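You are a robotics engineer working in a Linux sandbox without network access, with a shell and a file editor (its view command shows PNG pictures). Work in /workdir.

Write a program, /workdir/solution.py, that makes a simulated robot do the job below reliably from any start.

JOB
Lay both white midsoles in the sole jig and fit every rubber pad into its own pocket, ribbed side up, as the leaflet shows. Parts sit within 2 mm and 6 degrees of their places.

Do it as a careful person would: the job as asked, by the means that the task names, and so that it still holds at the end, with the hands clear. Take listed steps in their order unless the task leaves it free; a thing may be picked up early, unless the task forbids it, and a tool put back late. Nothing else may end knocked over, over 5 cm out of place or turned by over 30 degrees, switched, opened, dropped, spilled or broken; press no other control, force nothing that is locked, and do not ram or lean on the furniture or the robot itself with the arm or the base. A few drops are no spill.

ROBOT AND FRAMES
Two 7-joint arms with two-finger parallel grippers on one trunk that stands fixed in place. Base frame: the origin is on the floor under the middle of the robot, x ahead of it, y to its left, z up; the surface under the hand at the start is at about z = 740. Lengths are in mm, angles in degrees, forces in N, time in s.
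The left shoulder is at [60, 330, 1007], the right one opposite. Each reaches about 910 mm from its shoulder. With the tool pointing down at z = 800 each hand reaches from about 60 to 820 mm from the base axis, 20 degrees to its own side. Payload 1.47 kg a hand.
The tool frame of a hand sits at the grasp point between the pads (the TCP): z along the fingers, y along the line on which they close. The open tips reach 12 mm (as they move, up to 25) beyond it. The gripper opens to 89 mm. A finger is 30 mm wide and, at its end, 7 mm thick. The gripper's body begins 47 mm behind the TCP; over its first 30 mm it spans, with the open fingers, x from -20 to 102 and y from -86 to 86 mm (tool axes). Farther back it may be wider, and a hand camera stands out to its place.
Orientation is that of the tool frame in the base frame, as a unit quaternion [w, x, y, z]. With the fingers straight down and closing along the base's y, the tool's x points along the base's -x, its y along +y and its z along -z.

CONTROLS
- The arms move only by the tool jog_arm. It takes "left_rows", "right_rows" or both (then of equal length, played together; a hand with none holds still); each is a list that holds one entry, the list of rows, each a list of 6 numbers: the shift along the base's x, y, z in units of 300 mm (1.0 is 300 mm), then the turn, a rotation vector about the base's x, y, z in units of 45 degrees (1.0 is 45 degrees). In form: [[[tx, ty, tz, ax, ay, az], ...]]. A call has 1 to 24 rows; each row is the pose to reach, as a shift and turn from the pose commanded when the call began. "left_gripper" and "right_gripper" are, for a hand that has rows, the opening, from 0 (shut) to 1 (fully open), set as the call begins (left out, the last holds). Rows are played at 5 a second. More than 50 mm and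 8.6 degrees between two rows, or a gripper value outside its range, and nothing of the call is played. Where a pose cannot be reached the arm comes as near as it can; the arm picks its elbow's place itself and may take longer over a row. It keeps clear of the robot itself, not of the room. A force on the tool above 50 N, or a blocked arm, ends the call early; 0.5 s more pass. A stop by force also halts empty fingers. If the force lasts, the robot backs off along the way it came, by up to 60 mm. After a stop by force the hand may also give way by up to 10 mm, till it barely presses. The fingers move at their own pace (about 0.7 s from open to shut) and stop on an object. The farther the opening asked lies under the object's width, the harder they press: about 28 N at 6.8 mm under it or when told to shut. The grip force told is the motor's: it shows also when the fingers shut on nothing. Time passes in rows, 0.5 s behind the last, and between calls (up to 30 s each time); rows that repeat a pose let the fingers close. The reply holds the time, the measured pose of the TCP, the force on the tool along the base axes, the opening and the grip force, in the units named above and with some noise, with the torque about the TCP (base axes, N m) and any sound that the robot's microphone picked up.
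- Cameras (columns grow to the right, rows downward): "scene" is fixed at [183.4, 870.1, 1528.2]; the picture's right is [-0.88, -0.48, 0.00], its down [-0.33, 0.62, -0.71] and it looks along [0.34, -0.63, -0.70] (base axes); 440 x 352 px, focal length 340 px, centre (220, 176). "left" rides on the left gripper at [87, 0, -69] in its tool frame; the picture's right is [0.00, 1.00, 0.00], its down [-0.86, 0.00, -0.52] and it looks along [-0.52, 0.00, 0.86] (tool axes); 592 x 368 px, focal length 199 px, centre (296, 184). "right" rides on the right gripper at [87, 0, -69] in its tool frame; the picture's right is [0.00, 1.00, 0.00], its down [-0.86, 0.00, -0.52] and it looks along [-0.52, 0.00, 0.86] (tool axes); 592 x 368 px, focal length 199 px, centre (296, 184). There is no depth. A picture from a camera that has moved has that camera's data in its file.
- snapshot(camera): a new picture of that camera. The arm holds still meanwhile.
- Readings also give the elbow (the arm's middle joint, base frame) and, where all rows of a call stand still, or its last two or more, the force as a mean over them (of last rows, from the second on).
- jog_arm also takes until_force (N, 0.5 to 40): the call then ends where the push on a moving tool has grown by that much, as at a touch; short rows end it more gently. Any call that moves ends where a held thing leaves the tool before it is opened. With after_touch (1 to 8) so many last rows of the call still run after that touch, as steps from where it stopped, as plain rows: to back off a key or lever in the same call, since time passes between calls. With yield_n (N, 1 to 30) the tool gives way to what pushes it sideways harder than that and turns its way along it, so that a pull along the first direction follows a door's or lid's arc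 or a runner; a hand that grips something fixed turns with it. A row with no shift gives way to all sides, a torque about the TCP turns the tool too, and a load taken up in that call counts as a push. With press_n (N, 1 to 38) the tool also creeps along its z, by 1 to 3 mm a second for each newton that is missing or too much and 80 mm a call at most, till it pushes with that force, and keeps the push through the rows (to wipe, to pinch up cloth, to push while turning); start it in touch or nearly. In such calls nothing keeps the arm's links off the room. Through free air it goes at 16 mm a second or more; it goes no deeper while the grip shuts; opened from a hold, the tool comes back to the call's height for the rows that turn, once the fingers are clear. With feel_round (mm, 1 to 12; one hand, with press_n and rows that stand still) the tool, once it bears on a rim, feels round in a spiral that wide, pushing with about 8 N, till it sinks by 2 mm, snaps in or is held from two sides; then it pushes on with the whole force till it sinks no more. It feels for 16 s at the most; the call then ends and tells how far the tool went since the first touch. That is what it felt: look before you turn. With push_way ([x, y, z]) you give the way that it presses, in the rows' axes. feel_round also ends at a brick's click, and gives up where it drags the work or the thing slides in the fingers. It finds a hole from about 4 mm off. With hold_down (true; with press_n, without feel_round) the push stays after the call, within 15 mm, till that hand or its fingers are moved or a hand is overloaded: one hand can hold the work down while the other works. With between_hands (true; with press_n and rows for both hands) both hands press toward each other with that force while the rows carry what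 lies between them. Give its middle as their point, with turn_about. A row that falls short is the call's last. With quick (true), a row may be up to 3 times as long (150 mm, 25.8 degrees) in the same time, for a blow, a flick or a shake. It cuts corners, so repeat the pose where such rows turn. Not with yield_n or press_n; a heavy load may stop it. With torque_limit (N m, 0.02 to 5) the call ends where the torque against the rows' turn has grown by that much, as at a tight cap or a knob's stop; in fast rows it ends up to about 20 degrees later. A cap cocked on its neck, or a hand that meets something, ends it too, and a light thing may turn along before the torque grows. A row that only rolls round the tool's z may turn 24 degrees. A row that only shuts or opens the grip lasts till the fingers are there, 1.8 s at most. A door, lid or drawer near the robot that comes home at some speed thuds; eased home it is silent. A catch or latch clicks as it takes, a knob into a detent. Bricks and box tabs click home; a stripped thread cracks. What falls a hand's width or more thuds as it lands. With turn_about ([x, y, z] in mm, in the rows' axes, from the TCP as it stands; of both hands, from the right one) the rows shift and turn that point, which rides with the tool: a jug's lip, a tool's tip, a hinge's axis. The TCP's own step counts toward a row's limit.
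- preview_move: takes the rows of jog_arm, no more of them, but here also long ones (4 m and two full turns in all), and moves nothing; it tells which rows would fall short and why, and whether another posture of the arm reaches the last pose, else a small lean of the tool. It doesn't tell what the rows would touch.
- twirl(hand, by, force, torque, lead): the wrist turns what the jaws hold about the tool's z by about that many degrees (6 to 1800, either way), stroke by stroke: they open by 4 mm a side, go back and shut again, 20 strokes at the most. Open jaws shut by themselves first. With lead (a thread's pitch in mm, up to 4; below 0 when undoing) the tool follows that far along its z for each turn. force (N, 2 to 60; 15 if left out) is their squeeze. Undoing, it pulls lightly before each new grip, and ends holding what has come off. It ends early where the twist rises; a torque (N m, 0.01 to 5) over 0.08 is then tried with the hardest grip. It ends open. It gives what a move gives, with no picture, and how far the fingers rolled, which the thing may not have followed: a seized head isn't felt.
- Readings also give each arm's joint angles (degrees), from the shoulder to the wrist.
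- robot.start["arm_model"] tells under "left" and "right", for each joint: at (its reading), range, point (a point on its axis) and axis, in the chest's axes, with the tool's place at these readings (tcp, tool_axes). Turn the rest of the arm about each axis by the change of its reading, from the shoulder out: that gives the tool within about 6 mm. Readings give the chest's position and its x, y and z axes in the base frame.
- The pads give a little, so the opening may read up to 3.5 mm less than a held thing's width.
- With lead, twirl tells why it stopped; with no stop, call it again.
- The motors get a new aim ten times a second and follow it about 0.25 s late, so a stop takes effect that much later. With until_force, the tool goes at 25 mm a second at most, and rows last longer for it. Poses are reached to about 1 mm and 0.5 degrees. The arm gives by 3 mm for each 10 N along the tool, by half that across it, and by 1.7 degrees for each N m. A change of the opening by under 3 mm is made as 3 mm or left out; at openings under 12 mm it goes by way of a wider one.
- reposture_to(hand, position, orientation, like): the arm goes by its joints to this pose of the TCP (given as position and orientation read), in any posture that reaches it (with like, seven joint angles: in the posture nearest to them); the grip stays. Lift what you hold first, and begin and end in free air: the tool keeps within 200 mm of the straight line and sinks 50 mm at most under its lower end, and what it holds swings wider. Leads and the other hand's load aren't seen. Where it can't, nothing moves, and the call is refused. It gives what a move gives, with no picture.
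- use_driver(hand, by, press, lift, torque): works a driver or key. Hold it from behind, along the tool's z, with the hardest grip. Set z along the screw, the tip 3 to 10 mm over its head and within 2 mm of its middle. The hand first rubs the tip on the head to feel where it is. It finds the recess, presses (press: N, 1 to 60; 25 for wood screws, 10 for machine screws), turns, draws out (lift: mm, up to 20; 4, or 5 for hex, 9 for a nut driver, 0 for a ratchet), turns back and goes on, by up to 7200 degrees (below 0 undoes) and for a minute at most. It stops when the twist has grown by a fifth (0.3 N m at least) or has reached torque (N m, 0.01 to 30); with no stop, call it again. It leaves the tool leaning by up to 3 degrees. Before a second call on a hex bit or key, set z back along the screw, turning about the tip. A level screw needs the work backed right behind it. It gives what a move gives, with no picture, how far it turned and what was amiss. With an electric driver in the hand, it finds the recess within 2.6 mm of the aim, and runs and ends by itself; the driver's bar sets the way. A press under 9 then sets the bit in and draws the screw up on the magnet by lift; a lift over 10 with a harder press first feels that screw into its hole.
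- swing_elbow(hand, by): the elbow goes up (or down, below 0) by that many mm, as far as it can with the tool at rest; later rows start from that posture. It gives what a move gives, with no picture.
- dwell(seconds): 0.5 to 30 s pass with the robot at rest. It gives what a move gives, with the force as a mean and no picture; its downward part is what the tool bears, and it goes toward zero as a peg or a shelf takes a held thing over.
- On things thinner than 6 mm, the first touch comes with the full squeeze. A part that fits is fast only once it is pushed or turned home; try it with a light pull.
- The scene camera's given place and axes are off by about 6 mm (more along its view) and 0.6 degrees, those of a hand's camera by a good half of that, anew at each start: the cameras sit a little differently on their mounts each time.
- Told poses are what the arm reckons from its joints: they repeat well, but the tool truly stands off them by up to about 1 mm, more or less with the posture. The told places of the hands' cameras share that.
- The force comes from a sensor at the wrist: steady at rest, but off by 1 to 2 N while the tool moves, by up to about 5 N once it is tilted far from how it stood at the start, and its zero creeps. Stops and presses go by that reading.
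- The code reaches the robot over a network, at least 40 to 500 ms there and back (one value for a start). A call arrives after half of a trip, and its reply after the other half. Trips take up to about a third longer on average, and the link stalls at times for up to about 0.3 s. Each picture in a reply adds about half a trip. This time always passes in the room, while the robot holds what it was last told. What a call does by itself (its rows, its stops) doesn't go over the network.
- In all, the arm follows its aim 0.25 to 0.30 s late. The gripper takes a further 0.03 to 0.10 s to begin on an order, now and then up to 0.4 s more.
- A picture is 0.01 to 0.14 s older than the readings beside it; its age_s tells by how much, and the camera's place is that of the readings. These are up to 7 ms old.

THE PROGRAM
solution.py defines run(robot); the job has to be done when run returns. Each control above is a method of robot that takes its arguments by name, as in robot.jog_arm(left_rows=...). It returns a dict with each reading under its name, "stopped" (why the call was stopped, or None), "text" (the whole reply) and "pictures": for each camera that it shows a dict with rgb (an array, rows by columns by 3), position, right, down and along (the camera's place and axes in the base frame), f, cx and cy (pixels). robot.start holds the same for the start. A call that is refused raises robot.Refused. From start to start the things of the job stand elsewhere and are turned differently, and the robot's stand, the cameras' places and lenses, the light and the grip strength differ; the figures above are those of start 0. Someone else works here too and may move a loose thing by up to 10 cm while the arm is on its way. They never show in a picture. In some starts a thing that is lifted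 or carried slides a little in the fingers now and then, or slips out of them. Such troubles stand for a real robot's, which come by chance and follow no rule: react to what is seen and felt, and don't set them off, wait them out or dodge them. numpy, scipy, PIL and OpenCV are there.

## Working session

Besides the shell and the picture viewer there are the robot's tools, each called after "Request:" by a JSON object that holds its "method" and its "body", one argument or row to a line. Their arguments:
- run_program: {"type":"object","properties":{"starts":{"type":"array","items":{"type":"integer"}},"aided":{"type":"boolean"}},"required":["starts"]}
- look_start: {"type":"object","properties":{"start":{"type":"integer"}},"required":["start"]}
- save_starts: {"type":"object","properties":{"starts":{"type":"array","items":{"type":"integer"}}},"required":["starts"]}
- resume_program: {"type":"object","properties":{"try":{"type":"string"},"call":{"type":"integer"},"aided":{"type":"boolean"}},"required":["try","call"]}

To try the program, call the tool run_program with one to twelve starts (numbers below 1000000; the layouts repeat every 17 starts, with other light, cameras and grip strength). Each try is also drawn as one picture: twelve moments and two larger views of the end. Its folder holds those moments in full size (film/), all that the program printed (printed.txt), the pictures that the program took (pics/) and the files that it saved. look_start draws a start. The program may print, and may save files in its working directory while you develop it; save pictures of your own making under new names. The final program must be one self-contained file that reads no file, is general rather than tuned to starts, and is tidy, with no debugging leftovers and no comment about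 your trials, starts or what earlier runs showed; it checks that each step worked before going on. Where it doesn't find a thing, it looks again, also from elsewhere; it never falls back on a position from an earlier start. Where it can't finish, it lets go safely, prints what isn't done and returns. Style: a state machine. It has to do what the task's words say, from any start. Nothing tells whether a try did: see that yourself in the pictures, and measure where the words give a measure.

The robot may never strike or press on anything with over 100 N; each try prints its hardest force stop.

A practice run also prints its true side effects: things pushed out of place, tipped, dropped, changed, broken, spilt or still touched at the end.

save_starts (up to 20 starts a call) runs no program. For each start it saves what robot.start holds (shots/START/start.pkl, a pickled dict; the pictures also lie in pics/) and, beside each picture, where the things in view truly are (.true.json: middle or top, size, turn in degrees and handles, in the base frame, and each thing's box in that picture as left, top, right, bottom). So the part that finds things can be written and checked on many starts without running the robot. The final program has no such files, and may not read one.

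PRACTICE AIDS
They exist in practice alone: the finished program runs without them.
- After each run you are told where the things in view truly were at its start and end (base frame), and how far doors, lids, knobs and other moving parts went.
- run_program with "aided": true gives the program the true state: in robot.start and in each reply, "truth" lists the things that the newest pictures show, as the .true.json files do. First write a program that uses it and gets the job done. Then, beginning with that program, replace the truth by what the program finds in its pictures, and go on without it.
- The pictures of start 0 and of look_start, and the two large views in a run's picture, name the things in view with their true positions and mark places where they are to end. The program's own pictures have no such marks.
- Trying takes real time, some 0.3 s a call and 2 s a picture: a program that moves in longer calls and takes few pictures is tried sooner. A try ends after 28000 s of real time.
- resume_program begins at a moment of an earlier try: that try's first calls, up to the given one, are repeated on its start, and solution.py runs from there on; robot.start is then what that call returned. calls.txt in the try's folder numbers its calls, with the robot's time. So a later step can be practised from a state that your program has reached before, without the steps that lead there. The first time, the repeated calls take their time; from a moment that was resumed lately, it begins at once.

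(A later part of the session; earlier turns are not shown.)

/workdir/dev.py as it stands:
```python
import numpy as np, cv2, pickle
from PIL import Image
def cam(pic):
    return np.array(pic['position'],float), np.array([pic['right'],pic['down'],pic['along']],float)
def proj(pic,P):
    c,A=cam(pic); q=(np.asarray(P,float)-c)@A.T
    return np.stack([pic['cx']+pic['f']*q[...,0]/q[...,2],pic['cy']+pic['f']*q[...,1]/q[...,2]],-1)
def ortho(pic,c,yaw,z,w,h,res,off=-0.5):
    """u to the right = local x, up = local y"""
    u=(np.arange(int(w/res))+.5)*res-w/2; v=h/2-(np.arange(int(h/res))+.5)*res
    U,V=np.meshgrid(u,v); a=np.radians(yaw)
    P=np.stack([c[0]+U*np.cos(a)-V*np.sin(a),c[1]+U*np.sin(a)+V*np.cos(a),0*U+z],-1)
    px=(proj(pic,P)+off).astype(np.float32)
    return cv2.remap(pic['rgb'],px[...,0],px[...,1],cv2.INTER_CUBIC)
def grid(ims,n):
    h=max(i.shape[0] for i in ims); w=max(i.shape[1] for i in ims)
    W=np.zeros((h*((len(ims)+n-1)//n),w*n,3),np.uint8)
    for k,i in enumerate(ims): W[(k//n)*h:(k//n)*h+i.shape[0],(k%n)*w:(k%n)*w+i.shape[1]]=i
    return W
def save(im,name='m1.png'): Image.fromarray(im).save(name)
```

View /workdir/m1.png

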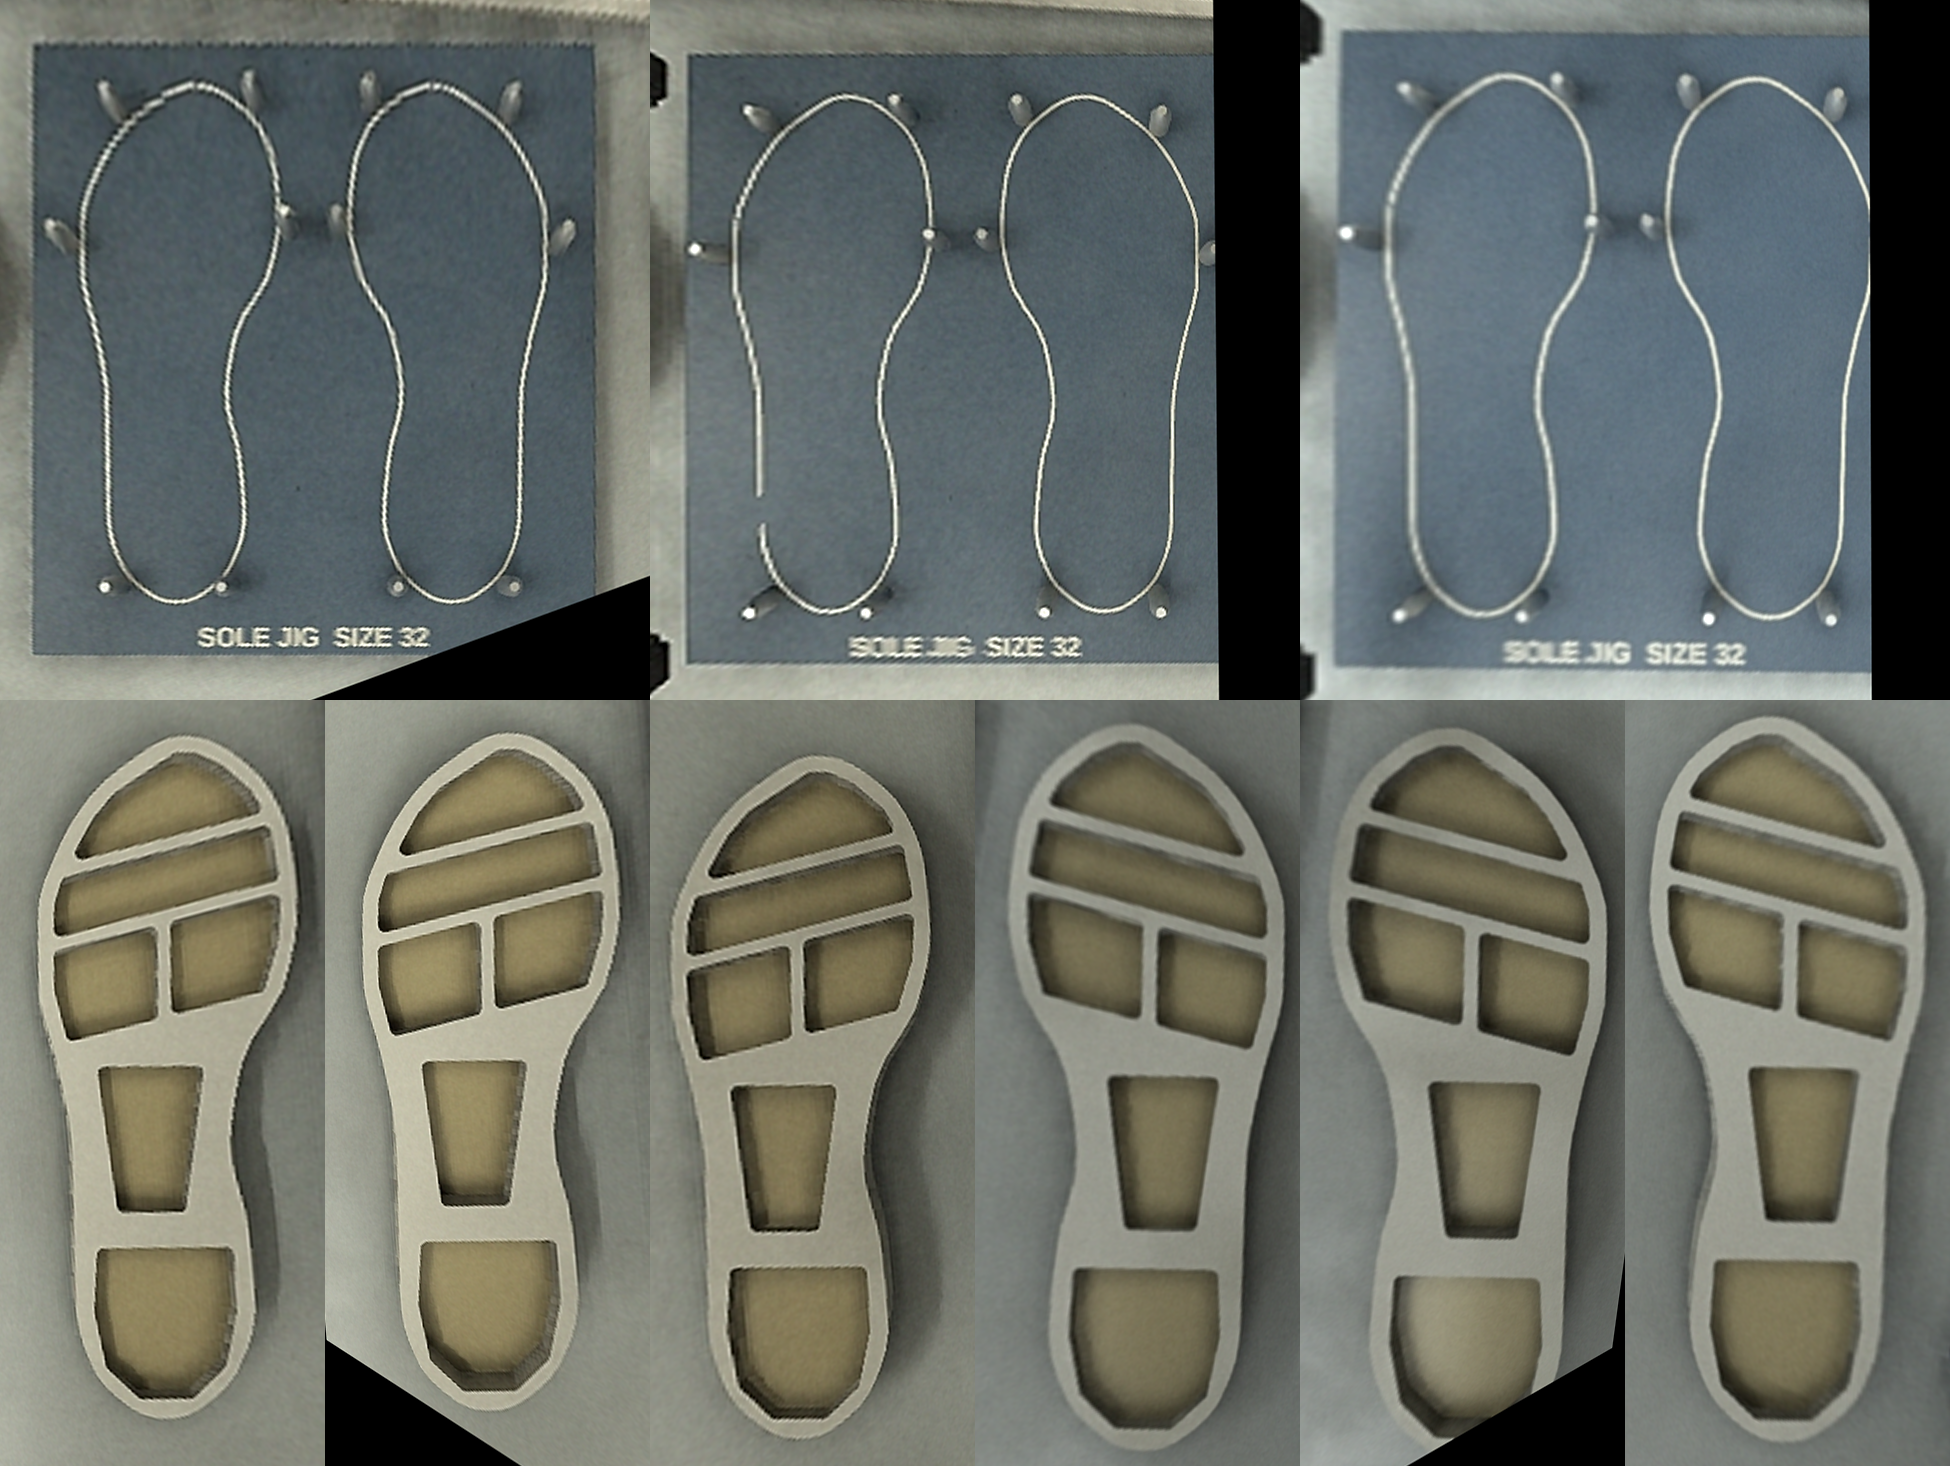

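```bash
cd /workdir; cat > ba1.py <<'E'
from dev import *
from scipy.interpolate import CubicSpline
from scipy.optimize import least_squares
from scipy.ndimage import map_coordinates, gaussian_filter
from scipy.spatial.transform import Rotation as Rot
L=pickle.load(open('runs/005_start15/log.pkl','rb'))
ls=[l for l in L if l['tag']=='sole jig']
# rough trace of the left outline from panel 3 (0.4 mm/px, centre 1625,350)
px=np.array([(1505,75),(1545,88),(1575,120),(1589,165),(1592,220),(1585,270),(1552,320),(1541,360),(1537,405),(1545,450),(1553,500),(1552,550),(1535,590),(1510,610),(1483,615),(1450,605),(1425,578),(1413,535),(1411,470),(1411,400),(1403,340),(1392,280),(1388,230),(1395,185),(1415,140),(1445,108),(1475,86)],float)
C=np.c_[(px[:,0]-1629)*.4,(346-px[:,1])*.4]
def spline(C,n):
    C=np.vstack([C,C[:1]]); s=np.r_[0,np.cumsum(np.linalg.norm(np.diff(C,axis=0),axis=1))]
    sp=CubicSpline(s,C,bc_type='periodic'); t=np.linspace(0,s[-1],n,endpoint=False)
    d=sp(t,1); d/=np.linalg.norm(d,axis=1)[:,None]
    return sp(t),np.c_[d[:,1],-d[:,0]]
def world(q,z): return np.c_[590+q[:,1],60-q[:,0],np.full(len(q),z)]
def pr(pic,P,d,k=(0,0),e=np.zeros(6)):
    c,A=cam(pic); q=(P-c)@A.T
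    q=Rot.from_rotvec(np.radians(d[3:]+e[3:])).apply(q-d[:3]-e[:3])
    u=q[:,:2]/q[:,2:]
    u=u*(1+k[0]+k[1]*(u**2).sum(1))[:,None]
    return u*pic['f']+[pic['cx']-.5,pic['cy']-.5]
N=240
Q,Nn=spline(C,N)
D={'left':np.zeros(6),'right':np.zeros(6)}; K={'left':np.zeros(2),'right':np.zeros(2)}; E=np.zeros((len(ls),6))
for it,rng in enumerate((8,6,4,2.5,2,2,2)):
    obs=[]
    Q2=np.vstack([Q,Q*[-1,1]]); N2=np.vstack([Nn,Nn*[-1,1]])
    for i,l in enumerate(ls):
        g=gaussian_filter(l['pic']['rgb'][...,0].astype(float),.7); h=l['hand']
        p=pr(l['pic'],world(Q2,752),D[h],K[h],E[i]); t=pr(l['pic'],world(Q2+N2[:,::-1]*[1,-1]*.1,752),D[h],K[h],E[i])-p
        n=t[:,::-1]*[1,-1]; n/=np.linalg.norm(n,axis=1)[:,None]
        s=np.arange(-rng-2,rng+2.01,.1); S=p[:,None]+s[None,:,None]*n[:,None]
        v=map_coordinates(g,[S[...,1],S[...,0]],order=3,mode='nearest')
        r=v[:,20:-20]-np.maximum(v[:,:-40],v[:,40:]); k=r.argmax(1); ok=(r.max(1)>12)&(p[:,0]>5)&(p[:,0]<586)&(p[:,1]>5)&(p[:,1]<330)&(k>0)&(k<r.shape[1]-1)
        obs.append((np.where(ok)[0],(p+s[20:-20][k][:,None]*n)[ok],n[ok]))
    M=60
    B=CubicSpline(np.arange(M+1),np.vstack([np.eye(M),np.eye(M)[:1]]),bc_type='periodic')(np.arange(N)*M/N)
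    free_k=it>=3
    def res(x,split=False):
        q=Q+(B@x[16:16+M])[:,None]*Nn; q2=np.vstack([q,q*[-1,1]]); out=[]; e=x[16+M:].reshape(-1,6)
        for i,l in enumerate(ls):
            o=0 if l['hand']=='left' else 6; idx,m,n=obs[i]
            out.append(((pr(l['pic'],world(q2[idx],752),x[o:o+6],x[12+o//3:14+o//3]*.01,e[i])-m)*n).sum(1))
        if split: return out
        return np.r_[np.concatenate(out),x[12:16]*(.1 if free_k else 100),(e*[3,3,3,10,10,10]).ravel()*(1 if it>2 else 10),x[16:16+M]*(.01 if it>0 else 3)]
    x=np.r_[D['left'],D['right'],K['left']*100,K['right']*100,np.zeros(M),E.ravel()]
    x=least_squares(res,x,loss='soft_l1',f_scale=.4,max_nfev=8).x
    D={'left':x[:6],'right':x[6:12]};K={'left':x[12:14]*.01,'right':x[14:16]*.01};E=x[16+M:].reshape(-1,6)
    print(it,np.round(x[:16],2),np.round([np.median(abs(r)) for r in res(x,True)],2))
    Q,Nn=spline((Q+(B@x[16:16+M])[:,None]*Nn)[::4],N)
print(np.round(E,2))
print(Q.min(0),Q.max(0))
pickle.dump((Q,D,K),open('jig_outline.pkl','wb'))
E
time python3 ba1.py
```

```text
0 [-1.51  0.51 -3.94 -0.22  0.38  0.05 -1.16  0.81  0.26 -0.   -0.21  0.55
 -3.29 -0.46 -0.   -0.09] [0.21 0.6  0.23 0.26 0.17 0.16 0.22 0.21 0.16 0.1  0.12 0.15 0.15 0.16
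 0.12 0.19]
1 [-2.68  0.45 -7.7  -0.46  0.09  0.02 -1.42  1.25  0.82 -0.19 -0.34  0.55
 -1.13  0.12  0.    0.41] [0.12 0.12 0.11 0.13 0.08 0.13 0.16 0.13 0.08 0.1  0.09 0.17 0.1  0.14
 0.1  0.13]
2 [-2.64  0.19 -8.17 -0.23  0.17  0.03 -1.54  1.    1.28 -0.13 -0.38  0.52
 -0.73 -0.   -0.    0.  ] [0.15 0.08 0.1  0.11 0.1  0.11 0.12 0.11 0.07 0.08 0.08 0.1  0.09 0.09
 0.08 0.11]
3 [-2.69 -1.17 -5.75 -0.03  0.08  0.01 -1.36 -0.18  5.08 -0.06 -0.32  0.55
  0.07  0.01  0.03 -0.  ] [0.06 0.06 0.06 0.07 0.06 0.06 0.06 0.06 0.05 0.05 0.06 0.06 0.05 0.05
 0.07 0.06]
4 [-2.66 -1.19 -5.62 -0.03  0.08  0.01 -1.37 -0.19  5.21 -0.06 -0.32  0.55
  0.05  0.    0.01 -0.01] [0.08 0.06 0.08 0.07 0.04 0.06 0.06 0.07 0.04 0.04 0.06 0.06 0.06 0.05
 0.07 0.06]
5 [-2.62 -1.3  -5.29 -0.03  0.08  0.01 -1.39 -0.28  5.57 -0.05 -0.32  0.55
  0.08  0.01  0.03 -0.01] [0.09 0.05 0.09 0.09 0.02 0.08 0.08 0.09 0.02 0.02 0.08 0.09 0.08 0.03
 0.09 0.06]
6 [-2.62 -1.3  -5.27 -0.03  0.08  0.01 -1.39 -0.29  5.6  -0.05 -0.32  0.55
  0.08  0.01  0.02 -0.01] [0.1  0.09 0.1  0.09 0.01 0.09 0.1  0.09 0.   0.01 0.09 0.1  0.09 0.01
 0.09 0.09]
[[-0.42  0.01  0.1   0.01  0.07  0.07]
 [-0.36  0.06 -0.07  0.03  0.08  0.05]
 [-0.1  -0.21 -0.35 -0.11  0.03  0.03]
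 [-0.16 -0.21 -0.39 -0.07  0.02  0.03]
 [ 0.31 -0.28 -0.11 -0.12 -0.07 -0.03]
 [ 0.77  0.05  0.08  0.01 -0.05 -0.04]
 [ 0.28  0.2   0.75  0.11 -0.05 -0.05]
 [ 0.07  0.53  0.27  0.07 -0.02 -0.04]
 [ 0.22 -0.12  0.02 -0.03 -0.05 -0.04]
 [ 0.14 -0.07 -0.13 -0.01 -0.01 -0.02]
 [-0.08 -0.1  -0.14 -0.03  0.03  0.  ]
 [-0.22 -0.09 -0.31 -0.01  0.03  0.  ]
 [-0.28 -0.07 -0.09 -0.02  0.04  0.01]
 [-0.34  0.19  0.25  0.07  0.02  0.02]
 [ 0.26  0.33  0.29  0.04 -0.04 -0.  ]
 [ 0.13  0.51  0.48  0.03 -0.02  0.01]]
[ -94.06794427 -103.2472431 ] [-14.41555989 106.48929906]
real	0m24.540s
user	0m34.110s
sys	0m0.746s
```

```bash
cd /workdir; cat >> dev.py <<'E'
from scipy.spatial.transform import Rotation as Rot
def corrected(pic,d):
    c,A=cam(pic); p=dict(pic); A2=Rot.from_rotvec(np.radians(d[3:])).as_matrix()@A
    p['position']=c+d[:3]@A; p['right'],p['down'],p['along']=A2
    return p
def load15():
    L=pickle.load(open('runs/005_start15/log.pkl','rb'));T=pickle.load(open('runs/005_start15/T.pkl','rb'))
    Q,D,K=pickle.load(open('jig_outline.pkl','rb'))
    for l in L: l['pic']=corrected(l['pic'],D[l['hand']])
    return L,T,Q
E
cat > avg.py <<'E'
from dev import *
L,T,Q=load15()
def align(ims):
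    ref=None; out=[]
    for rep in range(2):
        out=[]
        for im,m in ims:
            g=cv2.GaussianBlur(im.astype(np.float32).mean(2),(0,0),2); g=g-cv2.GaussianBlur(g,(0,0),8)
            if ref is None: ref=g
            W=np.eye(2,3,dtype=np.float32)
            try: _,W=cv2.findTransformECC(ref,g,W,cv2.MOTION_EUCLIDEAN,(3,100,1e-6),m,1)
            except Exception as e: print('fail')
            if rep: print(np.round(W[:,2],1),np.round(np.degrees(W[1,0]),2))
            out.append(cv2.warpAffine(im,W,im.shape[1::-1],flags=cv2.INTER_LINEAR|cv2.WARP_INVERSE_MAP).astype(np.float32))
        med=np.median(out,0); g=cv2.GaussianBlur(med.mean(2),(0,0),2); ref=g-cv2.GaussianBlur(g,(0,0),8)
    return med
ims=[]
for h in ('left','right'):
    ts=[t for t in T if t['name']=='midsole' and (t['centre'][1]>60)==(h=='left')][0]
    for l in [l for l in L if l['tag']=='midsole' and l['hand']==h]:
        im=ortho(l['pic'],ts['centre'],ts['yaw'],758,100,230,.2)
        if h=='right': im=im[:,::-1].copy()
        ims.append((im,(im.sum(2)>0).astype(np.uint8)))
med=align(ims); np.save('sole_avg.npy',med)
im=np.clip(med*1.2,0,255).astype(np.uint8).copy()
q=Q-[-54.24,1.62]
for x,y in q[::2]: cv2.circle(im,(int(round((x+50)/.2-.5)),int(round((115-y)/.2-.5))),1,(255,0,0),-1)
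j=[t for t in T if t['name']=='sole jig'][0]
ls=[l for l in L if l['tag']=='sole jig']
o=[im]
for z in (752,759,766):
    o.append(np.clip(1.5*np.median([ortho(l['pic'],[590,60+55],-90,z,110,230,.2) for l in ls]+[ortho(l['pic'],[590,60-55],-90,z,110,230,.2)[:,::-1] for l in ls],0),0,255).astype(np.uint8))
np.save('pins.npy',np.array(o[1:]))
save(np.hstack(o))
E
python3 avg.py
```

```text
[-0.1  0. ] -0.01
[-1.3 -0.2] -0.03
[-1.5  0.1] 0.0
[ 1.8 -0.1] 0.05
[ 1.1 -1.2] 0.03
[ 1.1 -1. ] 0.02
[ 0.4 -0.1] 0.01
[ 0.7 -6.2] 0.05
[ 1.4 -8. ] 0.07
[ 2.4 -5.3] 0.07
[ 3.9 -6.3] 0.13
[ 4.1 -7. ] 0.07
[ 3.7 -6.8] 0.09
[ 3.9 -6.2] 0.08
```

View /workdir/m1.png

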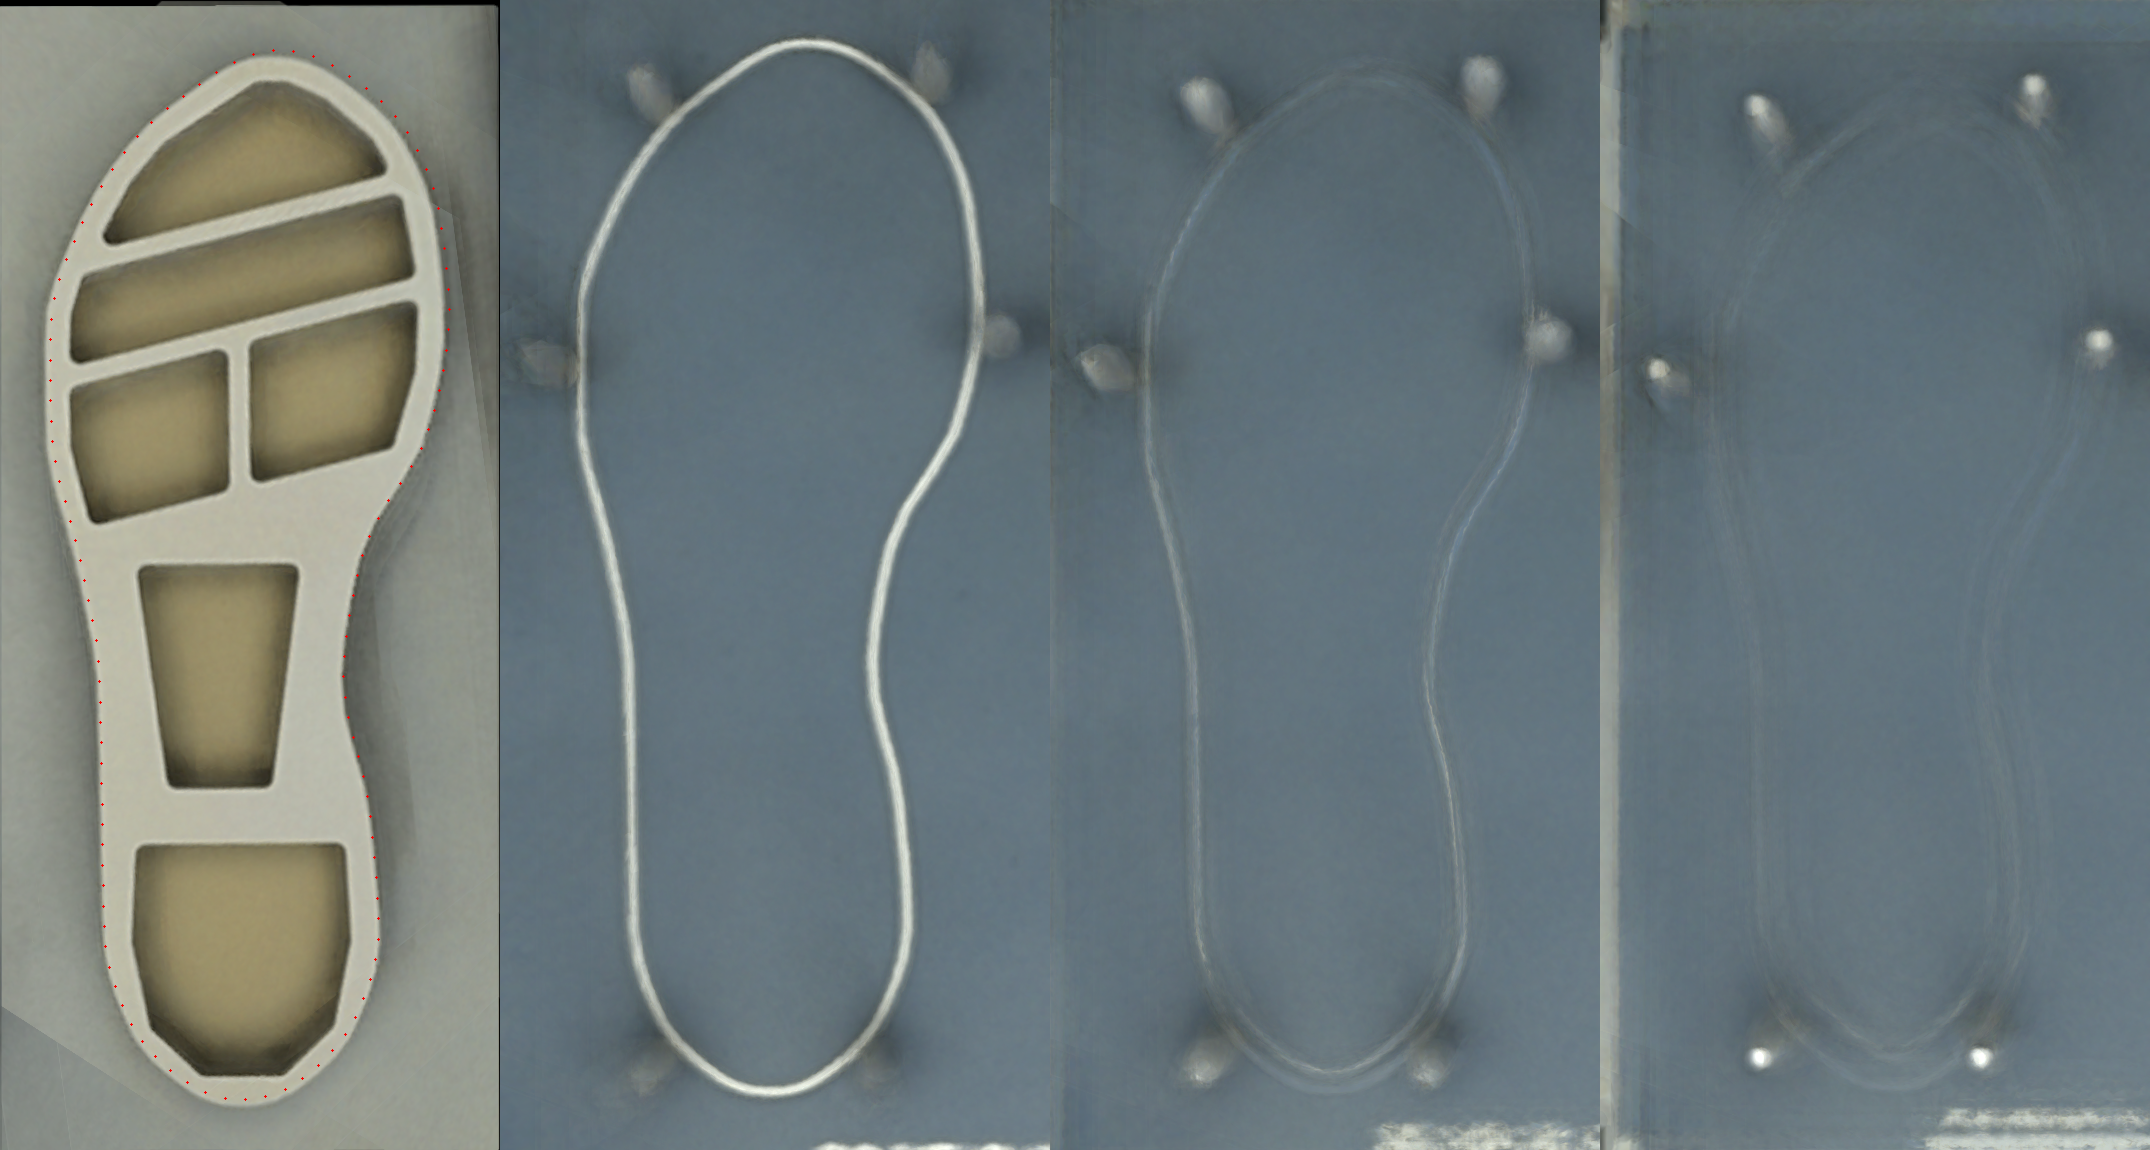

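```bash
cd /workdir; cat > polys.py <<'E'
from dev import *
from scipy.ndimage import map_coordinates, gaussian_filter
from scipy.optimize import least_squares
L,T,Q=load15()
med=np.load('sole_avg.npy'); g=gaussian_filter(med[...,2],1)
def tomm(p): p=np.array(p,float); return np.c_[(p[:,0]+.5)*.2-50,115-(p[:,1]+.5)*.2]
def samp(g,P): return map_coordinates(g,[(115-P[...,1])/.2-.5,(P[...,0]+50)/.2-.5],order=3,mode='nearest')
def edge(g,p,n,rng,sign):
    s=np.arange(-rng,rng+.001,.02); v=samp(g,p[:,None]+s[None,:,None]*n[:,None]); d=sign*np.gradient(v,axis=1)
    return s[d.argmax(1)]
q=Q-[-54.24,1.62]; t=np.roll(q,-1,0)-np.roll(q,1,0); n=np.c_[-t[:,1],t[:,0]]; n/=np.linalg.norm(n,axis=1)[:,None]
sh=np.array([-.9,-1.1,0])
for k in range(3):
    R=np.array([[1,-sh[2]],[sh[2],1]]); p=q@R.T+sh[:2]
    e=edge(g,p,n,1,-1); A=np.c_[n,n[:,1]*q[:,0]-n[:,0]*q[:,1],np.ones(len(q)),(q*n).sum(1)]
    x=least_squares(lambda x:A@x-e,np.zeros(5),loss='soft_l1',f_scale=.1).x; sh=sh+x[:3]; print(sh,x[3:],np.std(A@x-e))
init=dict(toe=[(101,247),(130,184),(160,149),(255,82),(288,81),(322,98),(370,145),(390,173)],
 flex=[(70,366),(72,302),(82,274),(402,194),(417,276)],
 outer=[(90,525),(71,445),(70,388),(228,347),(230,490)],
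 inner=[(251,484),(249,342),(418,300),(415,378),(393,447)],
 arch=[(168,788),(137,565),(300,564),(272,788)],
 heel=[(200,1076),(151,1028),(132,941),(136,844),(346,843),(351,941),(334,1028),(286,1076)])
out={}
for name,P in init.items():
    V=tomm(P)
    for it in range(3):
        lines=[]
        for a,b in zip(V,np.roll(V,-1,0)):
            l=np.linalg.norm(b-a); t=(b-a)/l; n=np.array([-t[1],t[0]]); s=np.linspace(min(2,l*.25),l-min(2,l*.25),20); p=a+s[:,None]*t
            e=edge(g,p,np.tile(n,(20,1)),.7,1); c=np.polyfit(s,e,1); a2=a+n*c[1]; t2=t+n*c[0]; n2=np.array([-t2[1],t2[0]]); lines.append((n2,n2@a2))
        V=np.array([np.linalg.solve([lines[i-1][0],lines[i][0]],[lines[i-1][1],lines[i][1]]) for i in range(len(V))])
    V=(V-sh[:2])@R; out[name]=V
    print(name,np.round(V,2).tolist(), np.round(np.ptp(V,axis=0),1), np.round((V.max(0)+V.min(0))/2,1))
pickle.dump((q,out),open('pockets.pkl','wb'))
# averaged pads
def align(ims):
    ref=None
    for rep in range(2):
        out=[]
        for im in ims:
            g=cv2.GaussianBlur(im.astype(np.float32).mean(2),(0,0),2); g=g-cv2.GaussianBlur(g,(0,0),12)
            if ref is None: ref=g
            W=np.eye(2,3,dtype=np.float32)
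            _,W=cv2.findTransformECC(ref,g,W,cv2.MOTION_EUCLIDEAN,(3,100,1e-6),None,1)
            out.append(cv2.warpAffine(im,W,im.shape[1::-1],flags=cv2.INTER_LINEAR|cv2.WARP_INVERSE_MAP,borderMode=cv2.BORDER_REPLICATE).astype(np.float32)/np.median(im)*150)
        med=np.median(out,0); g=cv2.GaussianBlur(med.mean(2),(0,0),2); ref=g-cv2.GaussianBlur(g,(0,0),12)
    return med
flip={('outer ball pad','right'),('inner ball pad','left'),('flex pad','left'),('toe pad','right')}
ims=[];pads={}
for name in ['heel pad','arch plate','outer ball pad','inner ball pad','flex pad','toe pad']:
    o=[]
    for h in ('left','right'):
        ts=[t for t in T if t['name']==name and (t['centre'][1]>60)==(h=='left')][0]
        for l in [l for l in L if l['tag']==name and l['hand']==h][:4]:
            im=ortho(l['pic'],ts['centre'],ts['yaw'],749.5,76,54,.125)
            o.append(im[:,::-1].copy() if (name,h) in flip else im)
    m=align(o); pads[name.split()[0]]=m; im=np.clip(m*1.3,0,255).astype(np.uint8)
    V=out[name.split()[0]]; V=V-(V.max(0)+V.min(0))/2
    cv2.polylines(im,[np.round(np.c_[(V[:,0]+38)/.125-.5,(27-V[:,1])/.125-.5]*16).astype(np.int32)],True,(255,0,255),1,cv2.LINE_AA,4)
    ims.append(im)
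pickle.dump(pads,open('pad_avg.pkl','wb'))
save(grid(ims,3))
E
python3 polys.py
```

```text
[-0.61886307 -1.25127232  0.00876403] [ 0.17786463 -0.00070211] 0.07794494153576535
[-0.61107389 -1.2746836   0.00889543] [ 0.17129013 -0.00040909] 0.08475385937993664
[-0.61074665 -1.27409877  0.00889198] [ 0.17117614 -0.00040831] 0.08429881177973374
toe [[-29.48, 66.64], [-23.24, 79.29], [-15.99, 87.81], [2.92, 100.08], [8.8, 99.92], [16.58, 96.49], [26.33, 87.93], [29.67, 81.21]] [59.1 33.4] [ 0.1 83.4]
flex [[-35.05, 43.19], [-34.84, 53.26], [-32.25, 61.83], [31.49, 77.7], [34.55, 60.54]] [69.6 34.5] [-0.2 60.4]
outer [[-31.05, 11.21], [-34.96, 26.84], [-35.16, 39.15], [-3.29, 46.93], [-3.25, 18.14]] [31.9 35.7] [-19.2  29.1]
inner [[0.88, 19.21], [0.8, 48.11], [34.72, 56.49], [34.05, 41.78], [29.35, 26.34]] [33.9 37.3] [17.8 37.9]
arch [[-16.12, -41.43], [-22.16, 3.51], [10.72, 3.5], [4.66, -41.37]] [32.9 44.9] [ -5.7 -19. ]
heel [[-9.89, -98.91], [-20.07, -89.35], [-23.66, -71.84], [-22.62, -52.44], [19.23, -52.45], [20.18, -71.82], [16.63, -89.36], [6.47, -99.02]] [43.8 46.6] [ -1.7 -75.7]Traceback (most recent call last):
  File "/workdir/polys.py", line 57, in <module>
    m=align(o); pads[name.split()[0]]=m; im=np.clip(m*1.3,0,255).astype(np.uint8)
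  File "/workdir/polys.py", line 44, in align
    _,W=cv2.findTransformECC(ref,g,W,cv2.MOTION_EUCLIDEAN,(3,100,1e-6),None,1)
        ~~~~~~~~~~~~~~~~~~~~^^^^^^^^^^^^^^^^^^^^^^^^^^^^^^^^^^^^^^^^^^^^^^^^^^
cv2.error: OpenCV(4.12.0) /io/opencv/modules/video/src/ecc.cpp:389: error: (-205:Formats of input arguments do not match) Both input images must have the same data type in function 'findTransformECC'
```

View /workdir/m1.png

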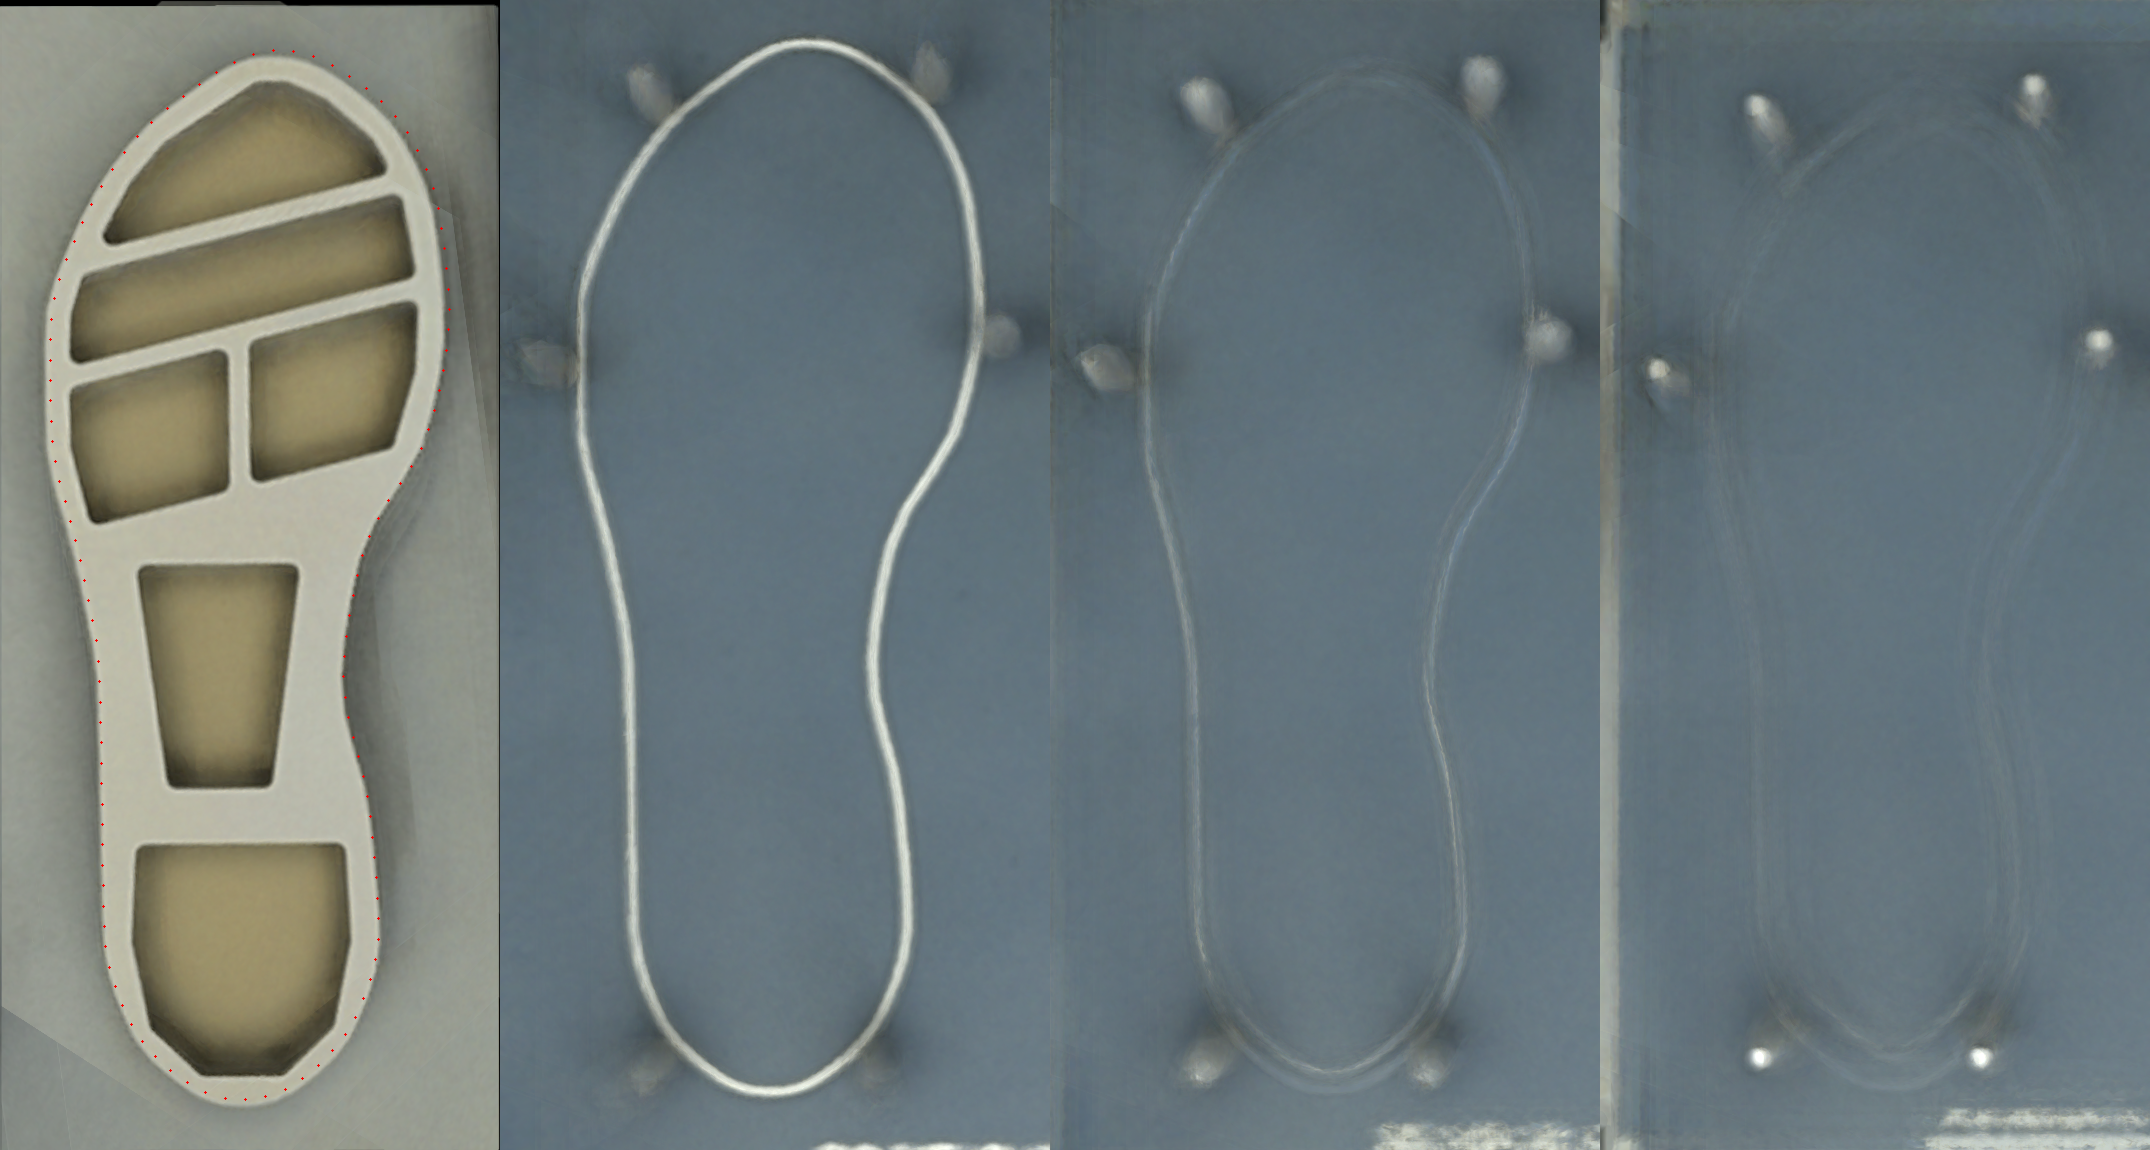

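```bash
cd /workdir; sed -i 's/med=np.median(out,0); g=cv2.GaussianBlur(med.mean(2)/med=np.median(out,0).astype(np.float32); g=cv2.GaussianBlur(med.mean(2)/' polys.py; python3 polys.py >/dev/null && python3 -c "
from PIL import Image
im=Image.open('/workdir/m1.png'); print(im.size)"
```

```text
Traceback (most recent call last):
  File "/workdir/polys.py", line 57, in <module>
    m=align(o); pads[name.split()[0]]=m; im=np.clip(m*1.3,0,255).astype(np.uint8)
  File "/workdir/polys.py", line 44, in align
    _,W=cv2.findTransformECC(ref,g,W,cv2.MOTION_EUCLIDEAN,(3,100,1e-6),None,1)
        ~~~~~~~~~~~~~~~~~~~~^^^^^^^^^^^^^^^^^^^^^^^^^^^^^^^^^^^^^^^^^^^^^^^^^^
cv2.error: OpenCV(4.12.0) /io/opencv/modules/video/src/ecc.cpp:589: error: (-7:Iterations do not converge) The algorithm stopped before its convergence. The correlation is going to be minimized. Images may be uncorrelated or non-overlapped in function 'findTransformECC'
```

View /workdir/m1.png

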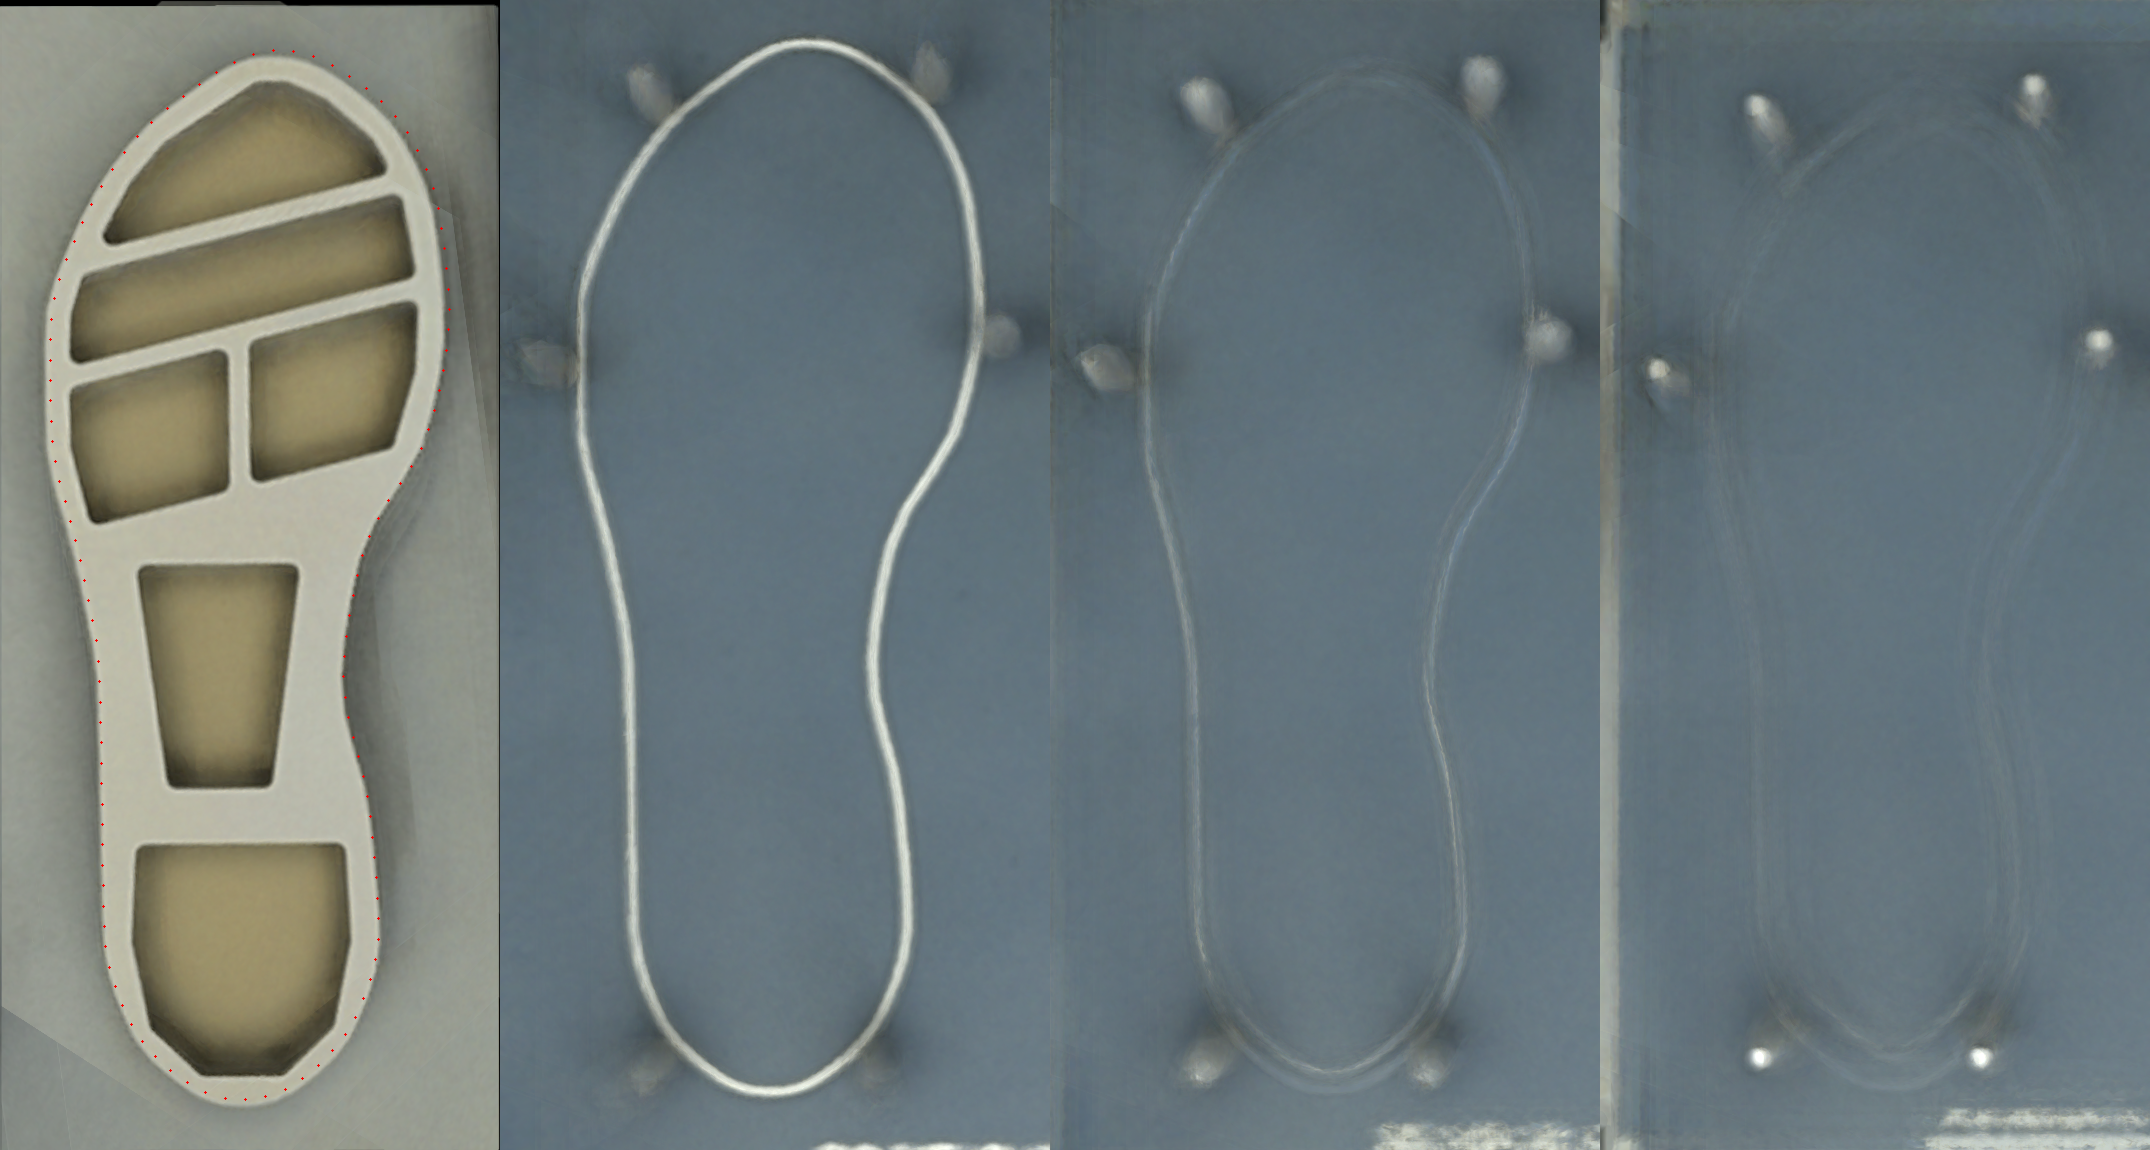

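```bash
cd /workdir; python3 - <<'E'
s=open('polys.py').read()
s=s.replace("""            _,W=cv2.findTransformECC(ref,g,W,cv2.MOTION_EUCLIDEAN,(3,100,1e-6),None,1)
""","""            try: _,W=cv2.findTransformECC(ref,g,W,cv2.MOTION_EUCLIDEAN,(3,100,1e-6),None,1)
            except cv2.error: print('skip',name); continue
""").replace("g=cv2.GaussianBlur(im.astype(np.float32).mean(2),(0,0),2); g=g-cv2.GaussianBlur(g,(0,0),12)","g=cv2.GaussianBlur(im.astype(np.float32).min(2),(0,0),4); g=g-cv2.GaussianBlur(g,(0,0),30)").replace("g=cv2.GaussianBlur(med.mean(2),(0,0),2); ref=g-cv2.GaussianBlur(g,(0,0),12)","g=cv2.GaussianBlur(med.min(2),(0,0),4); ref=g-cv2.GaussianBlur(g,(0,0),30)")
open('polys.py','w').write(s)
E
python3 polys.py | tail -4
```

```text
arch [[-16.12, -41.43], [-22.16, 3.51], [10.72, 3.5], [4.66, -41.37]] [32.9 44.9] [ -5.7 -19. ]
heel [[-9.89, -98.91], [-20.07, -89.35], [-23.66, -71.84], [-22.62, -52.44], [19.23, -52.45], [20.18, -71.82], [16.63, -89.36], [6.47, -99.02]] [43.8 46.6] [ -1.7 -75.7]
skip outer ball pad
skip outer ball pad
```

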